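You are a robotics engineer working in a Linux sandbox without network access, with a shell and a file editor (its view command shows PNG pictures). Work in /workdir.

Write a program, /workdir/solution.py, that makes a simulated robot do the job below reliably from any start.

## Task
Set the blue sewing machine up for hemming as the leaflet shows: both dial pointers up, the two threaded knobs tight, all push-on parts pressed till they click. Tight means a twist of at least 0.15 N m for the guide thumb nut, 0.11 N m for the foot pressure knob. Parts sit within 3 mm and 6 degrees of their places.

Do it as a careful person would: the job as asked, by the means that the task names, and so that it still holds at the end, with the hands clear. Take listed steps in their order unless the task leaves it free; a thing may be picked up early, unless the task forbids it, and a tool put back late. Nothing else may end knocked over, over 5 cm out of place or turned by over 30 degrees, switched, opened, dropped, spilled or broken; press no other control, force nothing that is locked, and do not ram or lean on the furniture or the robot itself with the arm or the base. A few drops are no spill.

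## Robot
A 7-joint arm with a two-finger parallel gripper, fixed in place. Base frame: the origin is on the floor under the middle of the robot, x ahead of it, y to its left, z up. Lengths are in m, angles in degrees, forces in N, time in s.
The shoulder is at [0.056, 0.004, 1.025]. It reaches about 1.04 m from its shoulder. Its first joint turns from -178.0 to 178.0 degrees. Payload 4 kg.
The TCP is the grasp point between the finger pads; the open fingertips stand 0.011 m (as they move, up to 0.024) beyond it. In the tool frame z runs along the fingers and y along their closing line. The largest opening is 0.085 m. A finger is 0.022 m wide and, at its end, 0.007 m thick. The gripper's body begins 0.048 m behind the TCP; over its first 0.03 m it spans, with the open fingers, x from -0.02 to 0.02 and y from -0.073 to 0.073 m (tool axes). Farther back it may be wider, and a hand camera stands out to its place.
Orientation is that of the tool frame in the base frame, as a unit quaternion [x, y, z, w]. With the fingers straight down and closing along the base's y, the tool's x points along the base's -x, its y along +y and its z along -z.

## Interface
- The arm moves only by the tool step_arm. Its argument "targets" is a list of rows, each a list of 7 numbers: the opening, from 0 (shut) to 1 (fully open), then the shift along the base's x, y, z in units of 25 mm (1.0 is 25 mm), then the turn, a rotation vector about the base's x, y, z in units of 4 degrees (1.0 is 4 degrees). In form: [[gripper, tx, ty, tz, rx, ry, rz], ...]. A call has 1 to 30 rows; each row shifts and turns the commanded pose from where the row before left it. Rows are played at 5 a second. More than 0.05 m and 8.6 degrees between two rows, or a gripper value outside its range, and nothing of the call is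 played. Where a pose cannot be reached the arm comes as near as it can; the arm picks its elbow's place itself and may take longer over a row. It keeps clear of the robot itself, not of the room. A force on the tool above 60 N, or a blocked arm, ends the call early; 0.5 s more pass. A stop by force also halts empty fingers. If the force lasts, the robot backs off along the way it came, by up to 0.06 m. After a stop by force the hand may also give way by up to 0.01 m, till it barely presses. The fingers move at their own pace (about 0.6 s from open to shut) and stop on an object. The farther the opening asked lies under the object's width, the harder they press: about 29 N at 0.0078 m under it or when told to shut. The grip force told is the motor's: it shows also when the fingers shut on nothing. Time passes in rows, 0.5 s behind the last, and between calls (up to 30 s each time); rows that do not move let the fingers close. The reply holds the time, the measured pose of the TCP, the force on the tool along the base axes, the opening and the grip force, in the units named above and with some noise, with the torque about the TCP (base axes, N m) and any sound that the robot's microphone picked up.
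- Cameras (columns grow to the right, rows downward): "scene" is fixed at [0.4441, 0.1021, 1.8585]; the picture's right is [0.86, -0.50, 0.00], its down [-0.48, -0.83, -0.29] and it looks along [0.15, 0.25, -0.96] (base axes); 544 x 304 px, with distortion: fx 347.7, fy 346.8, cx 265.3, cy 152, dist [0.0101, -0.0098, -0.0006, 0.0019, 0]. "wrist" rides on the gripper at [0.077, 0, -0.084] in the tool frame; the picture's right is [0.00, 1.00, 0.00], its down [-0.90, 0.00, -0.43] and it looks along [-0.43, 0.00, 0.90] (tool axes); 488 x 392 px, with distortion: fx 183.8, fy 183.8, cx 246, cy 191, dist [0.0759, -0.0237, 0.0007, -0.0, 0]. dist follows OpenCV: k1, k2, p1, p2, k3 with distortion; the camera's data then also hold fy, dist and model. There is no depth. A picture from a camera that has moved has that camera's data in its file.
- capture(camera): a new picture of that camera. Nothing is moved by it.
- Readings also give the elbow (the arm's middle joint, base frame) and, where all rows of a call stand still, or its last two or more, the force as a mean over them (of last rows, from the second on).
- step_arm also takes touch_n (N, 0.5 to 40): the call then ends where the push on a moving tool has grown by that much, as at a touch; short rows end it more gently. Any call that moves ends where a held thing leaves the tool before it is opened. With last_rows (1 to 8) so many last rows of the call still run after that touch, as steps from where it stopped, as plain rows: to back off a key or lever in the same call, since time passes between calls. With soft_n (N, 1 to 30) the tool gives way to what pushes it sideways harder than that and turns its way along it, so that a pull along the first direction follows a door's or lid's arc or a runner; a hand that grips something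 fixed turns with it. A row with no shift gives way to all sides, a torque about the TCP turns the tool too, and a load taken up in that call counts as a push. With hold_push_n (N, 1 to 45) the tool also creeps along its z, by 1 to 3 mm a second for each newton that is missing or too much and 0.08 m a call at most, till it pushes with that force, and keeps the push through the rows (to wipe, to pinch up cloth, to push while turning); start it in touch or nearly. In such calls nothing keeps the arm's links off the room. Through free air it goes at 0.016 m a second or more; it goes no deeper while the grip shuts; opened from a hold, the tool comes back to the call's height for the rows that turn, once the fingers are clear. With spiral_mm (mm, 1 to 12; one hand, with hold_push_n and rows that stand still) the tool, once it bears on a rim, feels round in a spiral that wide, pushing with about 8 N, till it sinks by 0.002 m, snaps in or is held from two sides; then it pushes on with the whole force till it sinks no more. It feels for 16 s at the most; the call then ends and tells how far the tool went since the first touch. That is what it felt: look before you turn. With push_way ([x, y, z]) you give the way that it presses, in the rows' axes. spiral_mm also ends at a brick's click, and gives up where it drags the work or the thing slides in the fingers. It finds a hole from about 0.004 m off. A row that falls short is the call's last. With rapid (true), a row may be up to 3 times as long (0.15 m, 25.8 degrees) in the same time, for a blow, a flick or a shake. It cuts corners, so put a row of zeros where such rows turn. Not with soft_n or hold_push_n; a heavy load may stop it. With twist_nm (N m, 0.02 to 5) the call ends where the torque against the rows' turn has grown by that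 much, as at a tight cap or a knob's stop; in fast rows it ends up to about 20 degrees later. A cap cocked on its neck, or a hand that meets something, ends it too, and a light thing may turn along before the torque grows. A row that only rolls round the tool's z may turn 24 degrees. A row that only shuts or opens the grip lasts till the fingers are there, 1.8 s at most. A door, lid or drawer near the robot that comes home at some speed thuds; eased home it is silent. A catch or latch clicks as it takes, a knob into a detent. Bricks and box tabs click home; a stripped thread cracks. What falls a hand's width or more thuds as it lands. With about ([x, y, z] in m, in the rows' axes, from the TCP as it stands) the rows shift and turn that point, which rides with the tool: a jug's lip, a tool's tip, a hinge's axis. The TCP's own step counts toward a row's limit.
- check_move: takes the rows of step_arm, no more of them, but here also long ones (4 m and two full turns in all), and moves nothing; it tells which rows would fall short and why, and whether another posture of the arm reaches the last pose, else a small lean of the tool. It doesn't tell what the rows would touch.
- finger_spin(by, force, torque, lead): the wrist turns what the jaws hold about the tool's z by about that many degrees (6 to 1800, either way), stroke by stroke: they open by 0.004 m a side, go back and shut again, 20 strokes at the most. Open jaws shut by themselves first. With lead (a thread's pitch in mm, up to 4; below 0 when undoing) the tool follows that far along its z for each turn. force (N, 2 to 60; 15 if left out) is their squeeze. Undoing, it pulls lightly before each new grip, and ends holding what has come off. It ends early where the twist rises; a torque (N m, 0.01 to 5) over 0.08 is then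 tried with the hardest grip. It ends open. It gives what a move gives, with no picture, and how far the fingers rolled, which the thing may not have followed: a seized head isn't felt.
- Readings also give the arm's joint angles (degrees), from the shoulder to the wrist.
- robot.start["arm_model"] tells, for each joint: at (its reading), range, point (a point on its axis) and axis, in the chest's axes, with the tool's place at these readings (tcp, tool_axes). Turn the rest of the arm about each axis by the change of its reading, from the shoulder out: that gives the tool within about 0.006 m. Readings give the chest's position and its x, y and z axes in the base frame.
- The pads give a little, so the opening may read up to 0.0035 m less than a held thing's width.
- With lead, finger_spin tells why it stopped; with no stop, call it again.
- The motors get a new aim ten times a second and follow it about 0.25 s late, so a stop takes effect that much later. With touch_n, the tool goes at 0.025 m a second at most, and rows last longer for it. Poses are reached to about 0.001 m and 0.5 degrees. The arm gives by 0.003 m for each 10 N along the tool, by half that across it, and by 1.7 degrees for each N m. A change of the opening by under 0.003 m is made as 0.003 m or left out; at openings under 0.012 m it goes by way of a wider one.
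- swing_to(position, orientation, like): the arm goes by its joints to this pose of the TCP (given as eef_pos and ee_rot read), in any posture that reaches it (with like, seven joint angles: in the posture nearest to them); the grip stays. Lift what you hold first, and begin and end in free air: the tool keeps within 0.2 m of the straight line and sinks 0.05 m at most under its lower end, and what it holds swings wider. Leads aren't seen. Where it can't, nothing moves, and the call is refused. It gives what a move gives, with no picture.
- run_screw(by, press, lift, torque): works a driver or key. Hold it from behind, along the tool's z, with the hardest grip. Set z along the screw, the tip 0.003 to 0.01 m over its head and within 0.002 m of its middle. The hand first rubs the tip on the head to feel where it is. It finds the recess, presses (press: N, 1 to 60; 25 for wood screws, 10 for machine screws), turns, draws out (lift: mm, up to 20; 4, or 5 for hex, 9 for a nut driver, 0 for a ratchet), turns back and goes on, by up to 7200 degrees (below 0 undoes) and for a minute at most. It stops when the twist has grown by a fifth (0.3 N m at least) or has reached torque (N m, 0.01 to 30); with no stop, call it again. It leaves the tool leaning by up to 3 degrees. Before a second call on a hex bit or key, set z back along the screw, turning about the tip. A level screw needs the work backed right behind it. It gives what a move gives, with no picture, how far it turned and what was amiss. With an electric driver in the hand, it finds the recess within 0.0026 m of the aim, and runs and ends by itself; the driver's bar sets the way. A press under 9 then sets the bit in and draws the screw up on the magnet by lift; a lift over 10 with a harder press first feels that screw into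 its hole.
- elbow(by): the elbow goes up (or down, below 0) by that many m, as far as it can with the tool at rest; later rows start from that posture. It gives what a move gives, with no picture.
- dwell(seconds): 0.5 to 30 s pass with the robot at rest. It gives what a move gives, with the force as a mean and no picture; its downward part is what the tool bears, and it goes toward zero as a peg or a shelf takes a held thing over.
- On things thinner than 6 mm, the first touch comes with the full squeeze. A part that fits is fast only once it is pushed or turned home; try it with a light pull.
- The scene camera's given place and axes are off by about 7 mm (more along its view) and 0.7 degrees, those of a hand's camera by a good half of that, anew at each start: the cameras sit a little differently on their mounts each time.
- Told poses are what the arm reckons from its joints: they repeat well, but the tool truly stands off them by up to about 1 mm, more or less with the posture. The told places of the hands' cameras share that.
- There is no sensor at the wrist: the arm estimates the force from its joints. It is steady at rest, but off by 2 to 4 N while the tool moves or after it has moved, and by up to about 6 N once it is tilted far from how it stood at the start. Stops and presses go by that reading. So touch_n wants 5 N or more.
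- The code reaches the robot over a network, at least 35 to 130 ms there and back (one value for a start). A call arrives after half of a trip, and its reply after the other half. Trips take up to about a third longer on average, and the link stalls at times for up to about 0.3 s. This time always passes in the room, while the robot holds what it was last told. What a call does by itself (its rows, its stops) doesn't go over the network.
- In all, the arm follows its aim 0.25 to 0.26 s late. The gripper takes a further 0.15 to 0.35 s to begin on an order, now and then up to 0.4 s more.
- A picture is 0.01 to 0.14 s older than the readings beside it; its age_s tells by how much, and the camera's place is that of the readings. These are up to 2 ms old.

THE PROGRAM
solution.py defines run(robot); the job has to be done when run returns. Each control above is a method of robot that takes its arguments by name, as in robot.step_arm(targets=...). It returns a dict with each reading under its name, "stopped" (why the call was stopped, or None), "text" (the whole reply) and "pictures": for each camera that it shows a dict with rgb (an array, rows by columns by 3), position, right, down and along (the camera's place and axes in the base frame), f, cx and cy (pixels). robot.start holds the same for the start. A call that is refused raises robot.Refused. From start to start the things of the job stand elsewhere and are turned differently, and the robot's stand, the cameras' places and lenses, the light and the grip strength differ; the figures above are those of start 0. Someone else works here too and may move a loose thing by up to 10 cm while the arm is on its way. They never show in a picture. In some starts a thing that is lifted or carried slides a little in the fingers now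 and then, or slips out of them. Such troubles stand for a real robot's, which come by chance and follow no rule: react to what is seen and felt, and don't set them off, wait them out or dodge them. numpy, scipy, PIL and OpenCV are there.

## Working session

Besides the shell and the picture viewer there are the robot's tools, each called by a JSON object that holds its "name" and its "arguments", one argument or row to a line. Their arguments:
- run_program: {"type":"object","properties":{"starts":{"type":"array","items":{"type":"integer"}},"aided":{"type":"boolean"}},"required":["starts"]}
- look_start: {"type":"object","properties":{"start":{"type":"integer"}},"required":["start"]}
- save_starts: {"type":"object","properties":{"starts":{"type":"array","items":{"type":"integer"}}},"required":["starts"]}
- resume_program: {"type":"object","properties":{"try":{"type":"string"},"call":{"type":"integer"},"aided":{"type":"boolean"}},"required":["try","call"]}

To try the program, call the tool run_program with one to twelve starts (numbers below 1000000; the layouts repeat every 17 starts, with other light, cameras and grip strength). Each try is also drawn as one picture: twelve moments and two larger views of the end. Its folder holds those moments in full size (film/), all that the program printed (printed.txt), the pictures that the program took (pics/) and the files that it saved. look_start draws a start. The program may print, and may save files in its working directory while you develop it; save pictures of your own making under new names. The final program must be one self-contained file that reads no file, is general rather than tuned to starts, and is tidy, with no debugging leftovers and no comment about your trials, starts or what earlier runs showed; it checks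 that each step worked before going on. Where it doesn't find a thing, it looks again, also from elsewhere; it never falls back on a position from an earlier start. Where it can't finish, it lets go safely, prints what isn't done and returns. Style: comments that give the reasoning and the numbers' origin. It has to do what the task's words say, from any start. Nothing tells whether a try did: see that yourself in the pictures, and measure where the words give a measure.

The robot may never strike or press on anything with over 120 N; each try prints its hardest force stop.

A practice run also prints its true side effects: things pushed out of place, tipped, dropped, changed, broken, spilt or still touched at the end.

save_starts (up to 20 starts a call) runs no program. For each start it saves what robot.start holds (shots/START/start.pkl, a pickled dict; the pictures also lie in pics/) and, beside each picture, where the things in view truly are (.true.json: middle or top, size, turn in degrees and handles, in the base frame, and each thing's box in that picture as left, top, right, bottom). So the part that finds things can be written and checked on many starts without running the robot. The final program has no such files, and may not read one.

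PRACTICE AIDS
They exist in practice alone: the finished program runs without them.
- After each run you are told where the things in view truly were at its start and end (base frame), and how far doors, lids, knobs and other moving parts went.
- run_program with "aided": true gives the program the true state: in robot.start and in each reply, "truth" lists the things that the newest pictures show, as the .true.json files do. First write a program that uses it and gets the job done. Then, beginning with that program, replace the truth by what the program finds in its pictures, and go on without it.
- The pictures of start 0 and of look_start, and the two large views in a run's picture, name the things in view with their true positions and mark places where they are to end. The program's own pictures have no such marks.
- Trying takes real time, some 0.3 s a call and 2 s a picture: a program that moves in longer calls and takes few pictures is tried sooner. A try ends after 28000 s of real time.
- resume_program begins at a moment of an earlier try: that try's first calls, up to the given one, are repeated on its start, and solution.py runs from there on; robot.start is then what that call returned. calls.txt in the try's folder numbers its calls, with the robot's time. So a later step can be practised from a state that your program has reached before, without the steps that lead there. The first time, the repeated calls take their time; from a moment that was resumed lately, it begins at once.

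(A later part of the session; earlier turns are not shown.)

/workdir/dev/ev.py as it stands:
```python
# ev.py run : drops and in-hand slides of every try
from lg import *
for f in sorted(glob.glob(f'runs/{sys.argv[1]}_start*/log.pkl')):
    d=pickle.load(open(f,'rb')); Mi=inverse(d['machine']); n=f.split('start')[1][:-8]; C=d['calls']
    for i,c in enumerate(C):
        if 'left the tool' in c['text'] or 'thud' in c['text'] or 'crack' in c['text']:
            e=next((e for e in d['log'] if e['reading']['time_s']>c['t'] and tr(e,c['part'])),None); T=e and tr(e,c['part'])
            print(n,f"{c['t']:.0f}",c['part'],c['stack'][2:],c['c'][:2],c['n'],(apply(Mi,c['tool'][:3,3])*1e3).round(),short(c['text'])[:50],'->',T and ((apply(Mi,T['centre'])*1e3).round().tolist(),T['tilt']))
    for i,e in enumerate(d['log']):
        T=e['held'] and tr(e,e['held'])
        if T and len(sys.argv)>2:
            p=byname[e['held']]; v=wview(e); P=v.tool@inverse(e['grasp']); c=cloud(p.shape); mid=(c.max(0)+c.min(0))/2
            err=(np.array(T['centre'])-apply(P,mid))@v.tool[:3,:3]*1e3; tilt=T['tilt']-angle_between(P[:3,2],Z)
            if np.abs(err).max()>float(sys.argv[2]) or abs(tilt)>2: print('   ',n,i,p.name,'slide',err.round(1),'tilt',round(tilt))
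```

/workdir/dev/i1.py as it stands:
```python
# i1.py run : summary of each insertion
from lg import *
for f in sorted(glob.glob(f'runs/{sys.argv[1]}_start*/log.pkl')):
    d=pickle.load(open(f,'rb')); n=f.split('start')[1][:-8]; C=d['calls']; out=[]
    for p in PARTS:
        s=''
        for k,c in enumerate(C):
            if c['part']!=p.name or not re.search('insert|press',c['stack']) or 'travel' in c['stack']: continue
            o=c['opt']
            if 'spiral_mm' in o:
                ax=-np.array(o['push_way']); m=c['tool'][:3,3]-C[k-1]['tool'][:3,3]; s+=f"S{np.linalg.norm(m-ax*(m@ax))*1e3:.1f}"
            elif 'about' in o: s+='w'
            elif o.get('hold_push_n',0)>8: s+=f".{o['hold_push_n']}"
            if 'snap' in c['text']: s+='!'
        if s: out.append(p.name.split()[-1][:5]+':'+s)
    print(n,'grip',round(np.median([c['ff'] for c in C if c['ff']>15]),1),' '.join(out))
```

View /workdir/start0/pics/000_scene.png

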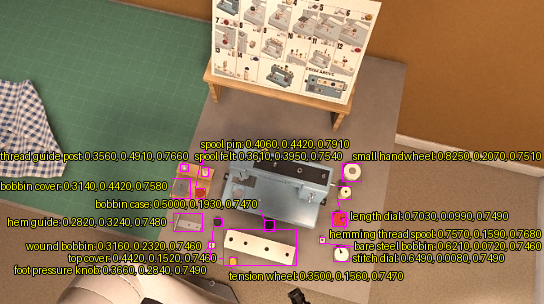

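```bash
cd /workdir && export OMP_NUM_THREADS=1 OPENBLAS_NUM_THREADS=1; cat dev/data.py | head -40; python3 dev/ev.py 032 2.5; python3 dev/i1.py 032; python3 dev/ev.py 031; for f in runs/032_*/printed.txt; do echo $f; cat $f; done
```

```text
import sys,pickle,glob,time; sys.path.insert(0,'.')
from solution import *
np.set_printoptions(suppress=True,linewidth=200,legacy='1.25')
def wview(e,m=np.eye(4)):
    g=e['reading']['finger_gap']; return View(e['pic'],e['reading']['eef_pos'],fingers(g)+hand_body(g),m)
def old():
    for r in ('012_start0','013_start1','013_start2','013_start4','013_start5','013_start6','013_start8'):
        d=pickle.load(open(f'runs/{r}/log.pkl','rb')); yield r,d
def save(n,im): cv2.imwrite(n,np.ascontiguousarray(np.clip(im,0,255).astype(np.uint8)[:,:,::-1]))
def draw(v,edges,crop,k):
    l,t,r,b=crop; im=cv2.resize(v.rgb[t:b,l:r],None,fx=k,fy=k,interpolation=cv2.INTER_CUBIC)
    for p in (v.project(edges[:,0])-[l,t]+0.5)*k-0.5: cv2.circle(im,tuple(int(round(x)) for x in np.clip(p,-9999,9999)),1,(0,255,255),-1)
    return im
18 205 wound bobbin insert/bring/travel sw 0 [-245. -154.  135.] heard: thud stopped: the held thing left the tool -> ([-252.0, -158.0, 6.0], 0)
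    18 76 spool felt slide [-1.1 -0.4 -1.1] tilt 5
19 410 guide thumb nut insert/bring/travel sw 0 [-102. -155.  125.] stopped: the held thing left the tool -> ([-114.0, -162.0, 5.0], 0)
19 920 small handwheel pick st 3 [ -5. 139.  81.] stop 3: the held thing left the tool -> ([-8.0, 138.0, 11.0], 0)
19 978 small handwheel insert/bring/travel st 13 [-11. 136. 268.] heard: thud stop 8: the held thing left the tool -> ([-8.0, 137.0, 11.0], 0)
19 1220 foot pressure knob insert/bring/travel sw 0 [ 78. -51. 307.] heard: thud stopped: the held thing left the tool -> ([86.0, -480.0, -685.0], 180)
19 1222 foot pressure knob insert/bring/travel st 1 [ 88. -55. 308.] heard: thud, thud -> ([86.0, -480.0, -685.0], 180)
    19 141 spool cap slide [ 0.3 -0.3 -1.6] tilt 4
20 620 guide thumb nut screw/wind st 12 [-66. -90.  95.] stop 6: the held thing left the tool -> ([-71.0, -79.0, 63.0], 0)
20 664 guide thumb nut screw/wind st 12 [-68. -89.  96.] stop 5: the held thing left the tool -> ([-71.0, -79.0, 63.0], 0)
20 679 guide thumb nut screw/wind st 1 [-63. -85.  95.] stop 1: the held thing left the tool -> ([-71.0, -79.0, 63.0], 0)
20 697 guide thumb nut screw/wind st 12 [-64. -88.  95.] stop 3: the held thing left the tool -> ([-71.0, -79.0, 63.0], 0)
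20 719 guide thumb nut screw/wind st 12 [-64. -87.  95.] stop 3: the held thing left the tool -> ([-71.0, -79.0, 63.0], 0)
20 741 guide thumb nut screw/wind st 12 [-64. -88.  95.] stop 3: the held thing left the tool -> ([-71.0, -79.0, 63.0], 0)
20 764 guide thumb nut screw/wind st 12 [-64. -88.  95.] stop 3: the held thing left the tool -> ([-71.0, -79.0, 63.0], 0)
20 786 guide thumb nut screw/wind st 1 [-61. -86.  95.] stop 1: the held thing left the tool -> ([-71.0, -79.0, 63.0], 0)
20 805 guide thumb nut screw/wind st 12 [-64. -88.  95.] stop 2: the held thing left the tool -> ([-71.0, -79.0, 63.0], 0)
20 1565 spool felt pick st 3 [-256.  -62.   81.] stop 3: the held thing left the tool -> ([-257.0, -74.0, 14.0], 0)
    21 54 top cover slide [ 0.9 -0.2  4.5] tilt 4
    24 21 bobbin cover slide [ 1.7 -0.2  2.8] tilt 3
28 1428 spool pin insert/bring/travel sw 0 [-263.   39.  128.] stopped: the held thing left the tool -> ([-324.0, 47.0, 24.0], 95)
29 875 top cover pick st 3 [  21. -192.   78.] stop 3: the held thing left the tool -> ([-5.0, -186.0, 6.0], 0)
    29 15 bobbin case slide [-0.2  0.2 -0.1] tilt 3
    29 65 spool felt slide [ 0.5 -0.4 -1.7] tilt 4
31 1373 tension wheel insert/bring/travel st 10 [249. -11. 156.] heard: thud stop 5: the held thing left the tool -> ([248.0, 3.0, 7.0], 0)
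    31 21 bobbin cover slide [1.8 1.  2.1] tilt 3
    31 37 stitch dial slide [ 0.9 -0.6  2.1] tilt 3
32 386 guide thumb nut pick st 3 [ 270. -172.   85.] stop 3: the held thing left the tool -> ([258.0, -175.0, 5.0], 0)
32 1412 thread guide post insert/bring/travel st 2 [-324.   27.  159.] stop 2: the held thing left the tool -> ([-367.0, -11.0, 8.0], 90)
    32 71 tension wheel slide [-3.5  0.6  2.4] tilt 1
    32 80 spool felt slide [ 0.7  0.3 -2. ] tilt 5
33 225 wound bobbin insert st 10 [-136.  -83.   84.] the tool went since the first touch: [0.0022, -0.0 -> ([-143.0, -78.0, 46.0], 11)
33 1561 spool felt pick st 3 [-259.  -28.   80.] stop 3: the held thing left the tool -> ([-252.0, -32.0, 14.0], 0)
    33 45 stitch dial slide [1.6 0.4 2.9] tilt 0
    33 74 spool felt slide [ 1.2 -0.9 -0.9] tilt 5
18 grip 36.6 bobbi:S4.1 cover:.12.20! guide:S2.3 dial:.12.20.27! dial:.12.20.27! handw:.12.20! cover:wwwww.9 post:S2.0! wheel:.12! bobbi:.16.26 pin:.12.20! felt:.9.16.26 spool:.16.26 cap:.12!
19 grip 35.6 case:S0.6 cover:S1.7! guide:S0.7wwwww.9 dial:.12.20! dial:.12.20.27! handw:.12.20! cover:wwwww.9 post:S3.7.12.20.27.32 wheel:S5.4.12.20.27.32 bobbi:.16.26 pin:.12.20! felt:.9.16.26 spool:.16.26 cap:.12!
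20 grip 31.5 cover:.12.20! dial:.12.20! dial:.12.20! handw:.12.20! cover:wwwww.9 post:.12.20! wheel:S3.5! bobbi:.16.26 pin:.12.20! felt:.16.26 spool:.16.26 cap:.12!
21 grip 37.6 cover:S1.4! dial:.12.20! dial:.12.20.27! handw:.12.20! cover:wwwww.9 post:.12.20! wheel:.12! bobbi:.16.26 pin:.12.20! felt:.16.26 spool:.16.26 cap:.12!
23 grip 31.6 cover:.12.20! guide:S2.8 dial:.12.20! dial:.12! handw:.12.20.27! cover:wwwww.9 knob:S0.1 post:.12.20! wheel:.12! bobbi:.16.26 pin:.12.20! felt:.9.16.26 spool:.16.26 cap:.12!
24 grip 31.6 cover:S1.8! guide:S1.4 dial:.12.20! dial:.12.20! handw:.12.20.27! post:.12.20! wheel:.12! bobbi:.16.26 pin:.12.20! felt:.16.26 spool:.16.26 cap:.12.20!
25 grip 30.6 cover:.12.20! dial:.12.20! dial:S1.3! handw:.12.20! cover:wwwww.9 post:S9.6.12.20.27.32.20! wheel:.12! bobbi:.16.26 pin:.12.20! felt:.16.26 spool:.16.26 cap:.12!
28 grip 37.6 cover:S0.9.12.20! guide:S2.3 dial:.12.20.27! dial:.12.20.27! handw:.12.20.27! post:.12.20! wheel:.12! bobbi:.16.26 felt:.16.26 spool:.16.26 cap:.12.20.27.32.20.32
29 grip 34.5 cover:.12.20! dial:.12.20! dial:.12.20.27! handw:.12.20.27! post:.12.20! wheel:.12! bobbi:.16.26 pin:.12.20! felt:.9.16.26 spool:.9.16.26 cap:.12!
31 grip 38.6 cover:S1.3! guide:S2.5 dial:.12.20.27! dial:.12.20.27! handw:.12.20! cover:wwwww.9 post:S0.4! wheel:.12! bobbi:.16.26 pin:.12.20! felt:.16.26 spool:.16.26 cap:.12!
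32 grip 38.6 cover:.12.20! dial:.12.20! dial:.12.20! handw:.12.20! cover:wwwww.9 wheel:S4.5! bobbi:.16.26 pin:.12.20! felt:.16.26 spool:.16.26 cap:!
33 grip 34.6 case:S4.1 bobbi:S3.8 cover:S2.8! guide:S1.4wwwww.9 dial:S3.2! dial:.12.20! handw:S1.7! cover:wwwww post:.12.20! wheel:.12! bobbi:.16.26 pin:.12.20! felt:.16.26 spool:.16.26 cap:.12!
17 164 bobbin case bring/travel st 24 [-154. -181.  116.] heard: thud stop 13: the held thing left the tool -> ([-117.0, -149.0, 16.0], 90)
26 283 bobbin cover pick st 3 [-331.  -34.   98.] stop 3: the held thing left the tool -> ([-333.0, -31.0, 18.0], 0)
30 276 hem guide pick st 3 [-360. -210.   87.] stop 3: the held thing left the tool -> ([-384.0, -191.0, 8.0], 0)
30 762 small handwheel make_way/pick st 3 [107. 111.  81.] stop 3: the held thing left the tool -> ([110.0, 108.0, 11.0], 0)
30 765 small handwheel search/travel st 6 [105. 109. 101.] stop 1: the held thing left the tool -> ([110.0, 108.0, 11.0], 0)
30 818 small handwheel make_way/put_down/bring/travel st 30 [-423. -137.  268.] heard: thud stop 30: the held thing left the tool -> ([-445.0, -88.0, 11.0], 0)
30 906 top cover pick st 3 [ -22. -235.   78.] stop 3: the held thing left the tool -> ([-50.0, -234.0, 6.0], 0)
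runs/032_start18/printed.txt
wound bobbin: it slipped out of the fingers
guide thumb nut: it is not seen in its place
SKIP guide thumb nut
runs/032_start19/printed.txt
bobbin case: it slipped out of the fingers
guide thumb nut: it slipped out of the fingers
small handwheel: it slipped out of the fingers
small handwheel: it slipped out of the fingers
top cover: it is not seen in its place
SKIP top cover
foot pressure knob: it slipped out of the fingers
foot pressure knob: it was not where it had been seen
foot pressure knob: it was not where it had been seen
SKIP foot pressure knob
thread guide post: it is not seen in its place
thread guide post: it was not where it had been seen
SKIP thread guide post
tension wheel: it is not seen in its place
SKIP tension wheel
runs/032_start20/printed.txt
guide thumb nut: the hand was stopped as it turned
guide thumb nut: the hand was stopped as it turned
guide thumb nut: the hand was stopped as it turned
guide thumb nut: the hand was stopped as it turned
guide thumb nut: the hand was stopped as it turned
guide thumb nut: the hand was stopped as it turned
guide thumb nut: the hand was stopped as it turned
FAILED guide thumb nut
spool felt: it slipped out of the fingers
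runs/032_start21/printed.txt
guide thumb nut: it is not seen in its place
SKIP guide thumb nut
hemming thread spool: it is not seen in its place
SKIP hemming thread spool
runs/032_start23/printed.txt
wound bobbin: it is not seen in its place
SKIP wound bobbin
stitch dial: it was not where it had been seen
runs/032_start24/printed.txt
guide thumb nut: it slipped out of the fingers
guide thumb nut: it is not seen in its place
SKIP guide thumb nut
runs/032_start25/printed.txt
guide thumb nut: it is not seen in its place
SKIP guide thumb nut
stitch dial: the fingers met something above it
runs/032_start28/printed.txt
guide thumb nut: it is not seen in its place
SKIP guide thumb nut
stitch dial: it slipped out of the fingers
spool pin: it slipped out of the fingers
SKIP spool pin
spool cap: no click was heard
spool cap: it is not seen in its place
SKIP spool cap
runs/032_start29/printed.txt
hem guide: it slipped out of the fingers
top cover: it slipped out of the fingers
runs/032_start31/printed.txt
stitch dial: it slipped out of the fingers
tension wheel: it slipped out of the fingers
hemming thread spool: it is not seen in its place
SKIP hemming thread spool
runs/032_start32/printed.txt
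guide thumb nut: it slipped out of the fingers
guide thumb nut: it slipped out of the fingers
thread guide post: it slipped out of the fingers
SKIP thread guide post
runs/032_start33/printed.txt
wound bobbin: it slipped out of the fingers
SKIP wound bobbin
spool felt: it slipped out of the fingers
spool cap: it slipped out of the fingers
```

```bash
cd /workdir && export OMP_NUM_THREADS=1 OPENBLAS_NUM_THREADS=1; cat dev/di.py; cat dev/h4.py; cat dev/tw.py; cat dev/sc.py; cat dev/z1.py
```

```text
# di.py run : pointer angles of the seated dials from all later pictures; in-hand turn
from lg import *
T=[]
for f in sorted(glob.glob(f'runs/{sys.argv[1]}_start*/log.pkl')):
    d=pickle.load(open(f,'rb')); n=f.split('start')[1][:-8]; M=d['machine']; s=n
    for p in (LENGTH_DIAL,STITCH_DIAL):
        P=M@p.seat; r=[]
        for e in d['log']:
            if p.name in e['fitted']:
                eye=np.array(e['pic']['position'])
                if angle_between(eye-P[:3,3],P[:3,2])<68 and np.linalg.norm(eye-P[:3,3])<.3:
                    v=wview(e,d['mount'])
                    if v.sees(moved(P,p.look.edges)[:,0]).mean()<.8: continue
                    Q,sh=align([v],lambda eye:p.look.edges,P,freedom(.002,.002,0,0,0,0.15),(),(3,2,1.5,1.5)); r.append(f"{heading((inverse(P)@Q)[:3,0]):+.1f}({sh:.1f})")
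                    if len(r)==1:
                        c=v.project(apply(Q,[[0,0,.018]]))[0].astype(int); l,u=np.clip(c-45,0,[398,302]); T.append(cv2.resize(draw(v,moved(P,p.look.edges),(l,u,l+90,u+90),3),(200,200)))
        s+=f" | {p.name[:3]} "+' '.join(r[:3])
    print(s)
while len(T)%6: T.append(T[0]*0)
save('v/a.png',np.vstack([np.hstack(T[k:k+6]) for k in range(0,len(T),6)]))
# h4.py run : measure_in_hand against truth (lateral, axial in mm; tilt)
from lg import *
import solution as S
for f in sorted(glob.glob(f'runs/{sys.argv[1]}_start*/log.pkl')):
    d=pickle.load(open(f,'rb')); n=f.split('start')[1][:-8]; out=[]; t=time.time()
    for i,e in enumerate(d['log']):
        T=e['held'] and tr(e,e['held'])
        if not T or not e['tag'].endswith('bring'): continue
        p=byname[e['held']]; v=wview(e,d['mount']); g=measure_in_hand(p,e['grasp'],v); cl=cloud(p.shape); mid=(cl.max(0)+cl.min(0))/2
        r=[]
        for G in (e['grasp'],g):
            P=v.tool@inverse(G); err=(apply(inverse(P),T['centre'])-mid)*1e3; r+=[err@np.cross(G[:3,1],Z),err[2],T['tilt']-angle_between(P[:3,2],Z)]
        dg=inverse(g)@e['grasp']; yaw=heading((e['grasp']@inverse(g))[:3,0])
        out.append(f"{p.name.split()[-1][:5]}({r[0]:+.1f},{r[1]:+.1f},{r[2]:.0f}>"+("=" if g is e['grasp'] else f"{r[3]:+.1f},{r[4]:+.1f},{r[5]:.0f}")+(f" y{yaw:.0f}" if abs(yaw)>0.6 else '')+")")
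    print(n,' '.join(out),round(time.time()-t))
# tw.py run : twist about the knob's axis at rest in the grip, against that after opening
from lg import *
for f in sorted(glob.glob(f'runs/{sys.argv[1]}_start*/log.pkl')):
    d=pickle.load(open(f,'rb')); n=f.split('start')[1][:-8]; M=d['machine']; C=d['calls']; s=f"{n} grip {np.median([c['ff'] for c in C if c['ff']>15]):.0f}"
    for p in (NUT,KNOB):
        ax=(M@p.seat)[:3,3]; tz=lambda c:c['T'][2]+np.cross(c['tool'][:3,3]-ax,c['F'])[2]
        v=[(tz(c)-tz(C[i+1]),Rotation.from_matrix(C[i+1]['tool'][:3,:3]@c['tool'][:3,:3].T).as_rotvec(degrees=True)[2]) for i,c in enumerate(C) if c['part']==p.name and c['stack'].endswith('wind') and c['n']==3 and c['ff']>15 and not np.any(np.array(c['rows'])[:,1:])]
        s+=f" | {p.name[-4:]} "+' '.join(f'{a:.2f}' for a,b in v)
    print(s)
# sc.py run start part : per stroke of a screw: actual turn, torque at end, torque after opening, spring-back
from lg import *
d=L(*sys.argv[1:3]); name=[k for k in byname if sys.argv[3] in k][0]; Mi=inverse(d['machine'])
C=[c for c in d['calls'] if c['part']==name and c['stack'].endswith('screw')]
def yaw(a,b): return Rotation.from_matrix(b[:3,:3]@a[:3,:3].T).as_rotvec(degrees=True)[2]
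tot=0;out=[]
for i,c in enumerate(C):
    if i and c['gap']>C[i-1]['gap']+0.003 and C[i-1]['ff']>15:
        j=i-1
        while C[j-1]['ff']>15: j-=1
        t=yaw(C[j]['tool'],C[i-1]['tool']); tot+=t
        out.append(f"{-tot/360:.1f}:{C[j]['T'][2]-C[j-1]['T'][2]:+.2f}/{C[j+1]['T'][2]-c['T'][2]:+.2f}/{C[i-1]['T'][2]-c['T'][2]:+.2f}/{yaw(C[i-1]['tool'],c['tool']):+.2f}{'*' if 'stopped' in C[j+1]['text'] else ''}")
print(' '.join(out))
from lg import *
import solution as S
for f in sorted(glob.glob(f'runs/{sys.argv[1]}_start*/log.pkl')):
    d=pickle.load(open(f,'rb')); n=f.split('start')[1][:-8]; M=d['machine']; Mi=inverse(M); out=[]
    for c in d['calls']:
        if c['stack'].endswith('press') and 'touch_n' in c['opt']:
            p=byname[c['part']]
            if p.clicks: continue
            z=apply(c['tool'],[[s*FINGER_HALF,0,fingertip(0)] for s in(-1,1)])[:,2].min()-TABLE
            out.append(f"{p.name.split()[-1][:5]}{(z-p.seat[2,3]-p.height)*1e3:+.1f}")
    views=[wview(e,d['mount']) for e in d['log'][:14]]
    solids=[s.placed(M) for s in MACHINE+FITTINGS]
    shown=[(v,MACHINE_EDGES[v.sees(moved(M,MACHINE_EDGES)[:,0],solids)]) for v in views]; shown=[(v,e) for v,e in shown if len(e)>25]
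    def scene(x):
        pose=M@nudge(np.r_[x[:3],x[10:12],x[3]]); seat=d['mount']@nudge(x[4:10])
        for v in views: v.seat(seat)
        return [(v,moved(pose,e)) for v,e in shown]+[(v,moved(v.tool,FINGER_EDGES)) for v in views]
    x,sh=fit_edges(scene,np.array([.01,.01,.003,.03]+[.004]*3+[.006]*3+[1e-6]*2),(2,1.5,1.5))
    print(n,' '.join(out),'| vis',(x[:3]*1e3).round(1),(x[4:7]*1e3).round(1),(d['mount'][:3,3]*1e3).round(1))
```

```bash
cd /workdir && export OMP_NUM_THREADS=1 OPENBLAS_NUM_THREADS=1; python3 dev/h4.py 032 | grep -o "dial([^)]*)" | tr '\n' ' '; echo; python3 dev/di.py 032; python3 dev/tw.py 032
```

```text
dial(+0.2,-0.2,0>+0.8,-0.0,0 y2) dial(-0.2,-1.1,-0>+0.4,-1.1,-3 y-2) dial(-1.4,+0.3,0>-1.3,+0.3,0) dial(+0.5,+0.1,-0>+0.6,+0.1,-0 y1) dial(+0.6,-0.3,-1>+0.5,-0.3,-1) dial(+1.4,-1.1,0>+1.5,-1.1,0) dial(-0.2,-0.6,2>+0.3,-0.5,2 y1) dial(-1.0,-0.1,-0>+0.4,+0.2,-0) dial(+0.2,+1.2,-1>+0.3,+1.2,-1 y-3) dial(+0.8,+1.2,0>+0.7,+1.2,0 y2) dial(+0.6,+0.4,-0>-0.0,+0.5,-0 y1) dial(+0.7,-0.2,0>+0.9,-0.2,0) dial(+0.5,-0.2,0>+0.6,-0.2,0 y-3) dial(-0.5,+0.1,0>-1.3,-0.1,0) dial(+1.3,-0.1,-0>+1.3,-0.1,-0 y2) dial(+0.6,+0.6,0>+0.6,+0.6,0) dial(-1.1,+0.4,0>-1.1,+0.3,0 y1) dial(+0.2,-0.4,-0>-0.0,-0.4,-0) dial(+0.8,-0.8,-0>+1.3,-0.7,-0) dial(-2.2,-0.0,3>-1.5,-0.4,3 y-4) dial(-0.6,+0.3,-0>-0.6,+0.3,-0 y1) dial(+2.3,-0.0,1>+2.2,-0.1,1 y1) dial(+1.2,+0.2,-0>+0.0,+0.3,-3) dial(+1.8,-0.0,-0>+1.7,-0.2,-0 y1) dial(-0.4,-0.2,-1>-0.2,-0.2,-1 y2) dial(+0.0,-2.8,0>+0.1,-2.8,0) dial(-2.7,-2.0,0>-1.4,-2.0,-4 y3) 
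18 | len -1.4(0.8) -4.3(0.6) | sti +1.2(0.7)
19 | len +0.8(0.7) | sti -1.1(0.7) +0.8(0.5)
20 | len +1.8(0.7) +2.2(0.6) +1.5(0.6) | sti -2.2(0.6)
21 | len -1.0(0.7) +1.8(0.7) -0.4(0.6) | sti -0.6(0.7)
23 | len -0.3(0.6) | sti -5.2(0.7)
24 | len -0.6(0.7) -2.0(0.7) +1.0(0.7) | sti +1.1(0.7)
25 | len +1.0(0.7) +5.3(0.6) | sti -0.3(0.7)
28 | len -1.7(0.7) -2.1(0.6) -1.0(0.5) | sti +1.2(0.6)
29 | len +0.8(0.7) | sti -1.0(0.7)
31 | len +1.6(0.7) -0.2(0.6) -0.1(0.7) | sti -1.1(0.7)
32 | len -1.3(0.7) | sti +0.6(0.7)
33 | len +0.5(0.7) -0.1(0.5) +3.3(0.6) | sti +1.3(0.7)
18 grip 37 |  nut 0.11 -0.04 0.09 0.02 | knob 0.31 0.31 0.28 0.26
19 grip 36 |  nut 0.15 0.17 0.13 -0.03 0.06 | knob 
20 grip 32 |  nut 0.19 | knob 0.09 0.13 0.07 0.12
21 grip 38 |  nut -0.15 0.18 0.29 0.08 | knob 0.32 0.47 0.24 0.30
23 grip 32 |  nut 0.01 0.12 -0.07 -0.05 | knob 0.14 0.14 0.15 0.07 0.15
24 grip 32 |  nut 0.26 0.02 0.06 0.02 | knob 0.25 0.27 0.25 0.24
25 grip 31 |  nut 0.08 0.06 0.17 0.08 | knob 0.26 0.12 0.29 0.24
28 grip 38 |  nut 0.28 0.22 0.02 0.03 | knob 0.13 0.14 0.13 0.28
29 grip 34 |  nut 0.11 -0.03 -0.06 0.12 | knob 0.17 0.17 0.14 0.17
31 grip 39 |  nut 0.01 0.01 0.08 -0.01 -0.15 -0.07 -0.01 -0.01 | knob 0.27 0.20 0.24 0.25
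32 grip 39 |  nut -0.03 0.18 0.13 -0.05 0.13 | knob 0.14 0.20 0.36 0.33
33 grip 35 |  nut -0.10 -0.17 -0.04 -0.04 0.04 0.13 -0.02 0.05 -0.01 -0.04 | knob 0.22 0.13 0.16 0.15
```

```bash
cd /workdir && export OMP_NUM_THREADS=1 OPENBLAS_NUM_THREADS=1; cat dev/pa.py; cat dev/p3.py | head -30; python3 dev/pa.py 032 2>&1 | tail -20
```

```text
# pa.py run : paths of carried parts (top view and front view)
from lg import *
im=np.full((560,1400,3),255,np.uint8)
top=lambda p:(int((p[0]+.55)*700),int((.3-p[1])*700)); fr=lambda p:(int(700+(p[0]+.55)*700),int((.7-p[2])*700))
for s in MACHINE:
    c=cloud([s]); a,b=c.min(0),c.max(0); cv2.rectangle(im,top(a),top(b),(0,0,0),1); cv2.rectangle(im,fr(a),fr(b),(0,0,0),1)
cv2.line(im,top((-.55,-.3)),top((.45,-.3)),(0,0,0),2)
tot=0
for f in sorted(glob.glob(f'runs/{sys.argv[1]}_start*/log.pkl'))[:int(sys.argv[2])]:
    d=pickle.load(open(f,'rb')); Mi=inverse(d['machine']); C=d['calls']; K=Kinematics(d['start'])
    for a,c in zip(C,C[1:]):
        if c['ff']>15 and c['gap']>0.001 and re.search('bring|pick',c['stack']):
            P=apply(Mi,K.forward(np.linspace(a['q'],c['q'],8))[0][:,:3,3]); k=[p.name for p in PARTS].index(c['part'])
            col=(255,0,0) if k<5 else (0,150,0) if k<8 else (0,0,255)
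            for p,q in zip(P,P[1:]): cv2.line(im,top(p),top(q),col,1); cv2.line(im,fr(p),fr(q),col,1)
save('v/a.png',im)
from p1 import *
byname={p.name:p for p in PARTS+(RACK,)}
def world(n):
    d,L=load(n); L.places={byname[k]:v for k,v in pickle.load(open(f'dev/found{n}.pkl','rb')).items()}; return d,L
if __name__=='__main__':
  for n in map(int,sys.argv[1:]):
    d,L=world(n); out=[]; t=time.time()
    for p in PARTS:
        so=L.solids(p); seat=L.machine@p.seat; st=styles(p.holds[:1],p.leans)
        picks=grip_options(L,so,L.places[p],HOVER,PICK_PLAY,st)
        places=grip_options(L,so,seat@shift(p.drop*Z),p.entry+STANDOFF-p.drop,RELEASE_PLAY,st)
        c=carries(picks,places,seat,p.look.turns); mn=lambda o:min([v[1].min() for v in o.values()]+[np.inf])
        if not c or c[0].cost>7:
            a=grip_options(L,so,L.places[p],HOVER,PICK_PLAY,styles(p.holds,LEANS))
            out.append(f"{p.name.split()[-1] if 'bobbin' not in p.name and 'dial' not in p.name else p.name}: {c[0].cost if c else np.inf:.1f} pick {mn(picks):.1f} any {mn(a):.1f} place {mn(places):.1f}"+(f" at {(apply(inverse(L.machine),L.places[p][:3,3])[:2]*1e3).round()}" if mn(a)>5 else ''))
        L.places[p]=seat
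    print(n,round(time.time()-t),' | '.join(out),flush=True)
Traceback (most recent call last):
  File "/workdir/dev/pa.py", line 9, in <module>
    for f in sorted(glob.glob(f'runs/{sys.argv[1]}_start*/log.pkl'))[:int(sys.argv[2])]:
                                                                          ~~~~~~~~^^^
IndexError: list index out of range
```

```bash
cd /workdir && export OMP_NUM_THREADS=1 OPENBLAS_NUM_THREADS=1; python3 dev/pa.py 032 5 2>&1 | tail -20
```

```text
(no output)
```

View /workdir/v/a.png

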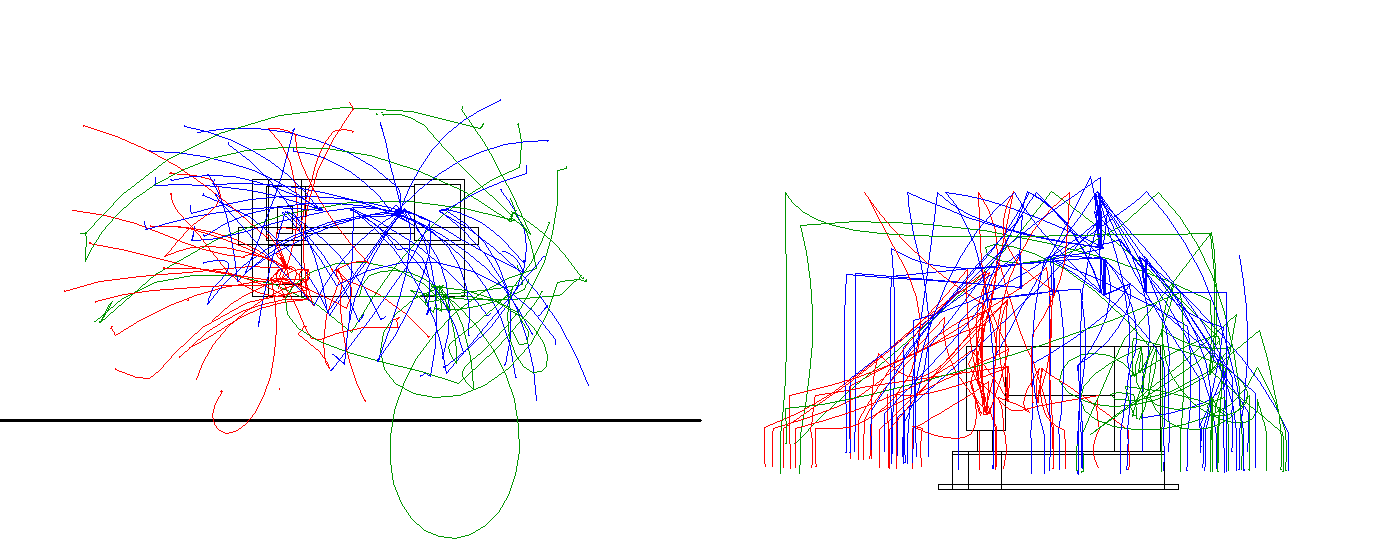

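```bash
cd /workdir && export OMP_NUM_THREADS=1 OPENBLAS_NUM_THREADS=1; for a in "28 stitch" "29 hem" "19 case" "24 nut" "33 cap"; do echo "== $a"; python3 dev/lg.py 032 $a "pick$|search$" | head -9 | cut -c1-170; done
```

```text
== 28 stitch
825 pick st1  [ 253.8 -150.1   84.2] F [1 0 1] Tz-0.04 g53.6 
   pic45 (array([ 256. , -145.3,    9. ]), -102, 0)
827 pick st3  [ 254.8 -148.9   40. ] F [2 0 0] Tz0.20 g53.6 
828 pick st1  [ 254.6 -148.6   41.4] F [ 2  0 -1] Tz0.23 g53.6 
829 pick st4 touch=8 [ 254.4 -149.2   28.7] F [3 1 0] Tz0.15 g53.6 
831 pick st1  [ 254.4 -149.2   28.8] F [3 1 0] Tz0.15 g0.0 
832 pick st3  [ 254.3 -149.6   83.8] F [1 0 1] Tz0.15 g0.0 
833 pick st1  [ 254.1 -149.4   84.3] F [1 0 1] Tz0.12 g47.6 
839 search st1  [ 253.5 -261.9  169.7] F [1 0 0] Tz-0.04 g85.3 
== 29 hem
291 pick st1  [-259.3 -179.4   86.9] F [ 1 -2 -2] Tz-0.19 g12.9 
   pic23 (array([-296.8, -185.6,    8. ]), -178, 0)
293 pick st3  [-257.8 -179.2   44.5] F [ 0 -1  0] Tz-0.10 g12.9 
294 pick st1  [-257.3 -179.8   43.1] F [ 0 -1  1] Tz-0.13 g12.9 
295 pick st3 touch=8 [-257.5 -179.4   31.9] F [1 0 0] Tz-0.08 g12.9 
296 pick st1  [-257.4 -179.4   31.9] F [ 0  0 -1] Tz-0.03 g0.0 
298 pick st3  [-257.  -179.4   86.9] F [ 1 -4 -1] Tz-0.15 g0.0 
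299 pick st1  [-257.1 -179.4   86.6] F [ 1 -4 -1] Tz-0.17 g8.0 
306 search st1  [-257.3 -292.1  168.9] F [ 0  1 -2] Tz-0.14 g85.1 
== 19 case
133 pick st1  [-219.4  -59.6  179.9] F [-1  1  0] Tz-0.02 g42.0 
   pic14 (array([-439.3,  -27.1,    7. ]), 163, 0)
146 pick st3  [-444.4  -30.3   45.4] F [ 0 -2  1] Tz0.00 g42.0 
147 pick st1  [-445.1  -29.9   45. ] F [ 1 -1  1] Tz0.06 g42.0 
148 pick st3 touch=8 [-444.6  -29.9   34.2] F [ 0 -2  1] Tz-0.03 g42.0 
150 pick st1  [-444.6  -30.1   34.2] F [ 0 -2  0] Tz-0.02 g0.0 
152 pick st3  [-445.3  -29.9   88.9] F [ 1 -2  0] Tz-0.15 g0.0 
153 pick st1  [-445.4  -29.9   89.3] F [ 1 -2  0] Tz-0.07 g36.7 
164 search st1  [-419.5 -142.6  169.2] F [0 0 0] Tz-0.14 g84.7 
== 24 nut
340 pick st1  [-430.4  -69.5   85.6] F [-1  2 -2] Tz-0.18 g32.6 
   pic26 (array([-424.5,  -69.1,    5. ]), 96, 0)
342 pick st3  [-429.   -69.4   41.3] F [0 3 1] Tz-0.05 g32.6 
343 pick st1  [-428.8  -69.4   41.6] F [1 2 1] Tz-0.02 g32.6 
344 pick st3 touch=8 [-429.8  -69.6   29.4] F [0 1 0] Tz0.00 g32.6 
345 pick st1  [-429.7  -69.5   29.5] F [-1  1  0] Tz-0.01 g0.0 
346 pick st3  [-429.8  -68.9   84.6] F [-1  1 -1] Tz-0.12 g0.0 
348 pick st1  [-429.8  -68.9   84.5] F [-1  2  0] Tz-0.11 g28.2 
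358 search st1  [-419.7 -181.6  169.1] F [1 2 0] Tz0.00 g85.1 
== 33 cap
1708 pick st1  [ 21.3  -1.7 374.1] F [ 1 -1 -1] Tz-0.20 g25.2 
   pic79 None
1723 pick st3  [ 200.5 -174.6   41.7] F [0 0 1] Tz0.14 g25.2 
1724 pick st1  [ 200.5 -174.4   41.8] F [0 0 2] Tz0.05 g25.2 
1725 pick st4 touch=8 [ 199.8 -174.9   29.2] F [ 0 -1  0] Tz-0.09 g25.2 
1727 pick st1  [ 199.8 -175.    29.3] F [ 0 -1  0] Tz-0.09 g0.0 
1728 pick st3  [ 200.1 -174.6   84.3] F [ 2 -1  1] Tz-0.16 g0.0 
1729 pick st1  [ 199.9 -174.5   84.3] F [ 1 -1  1] Tz-0.15 g20.0 
1738 search st1  [ 200.4 -287.1  169.3] F [-1  0 -1] Tz-0.12 g85.3 
```

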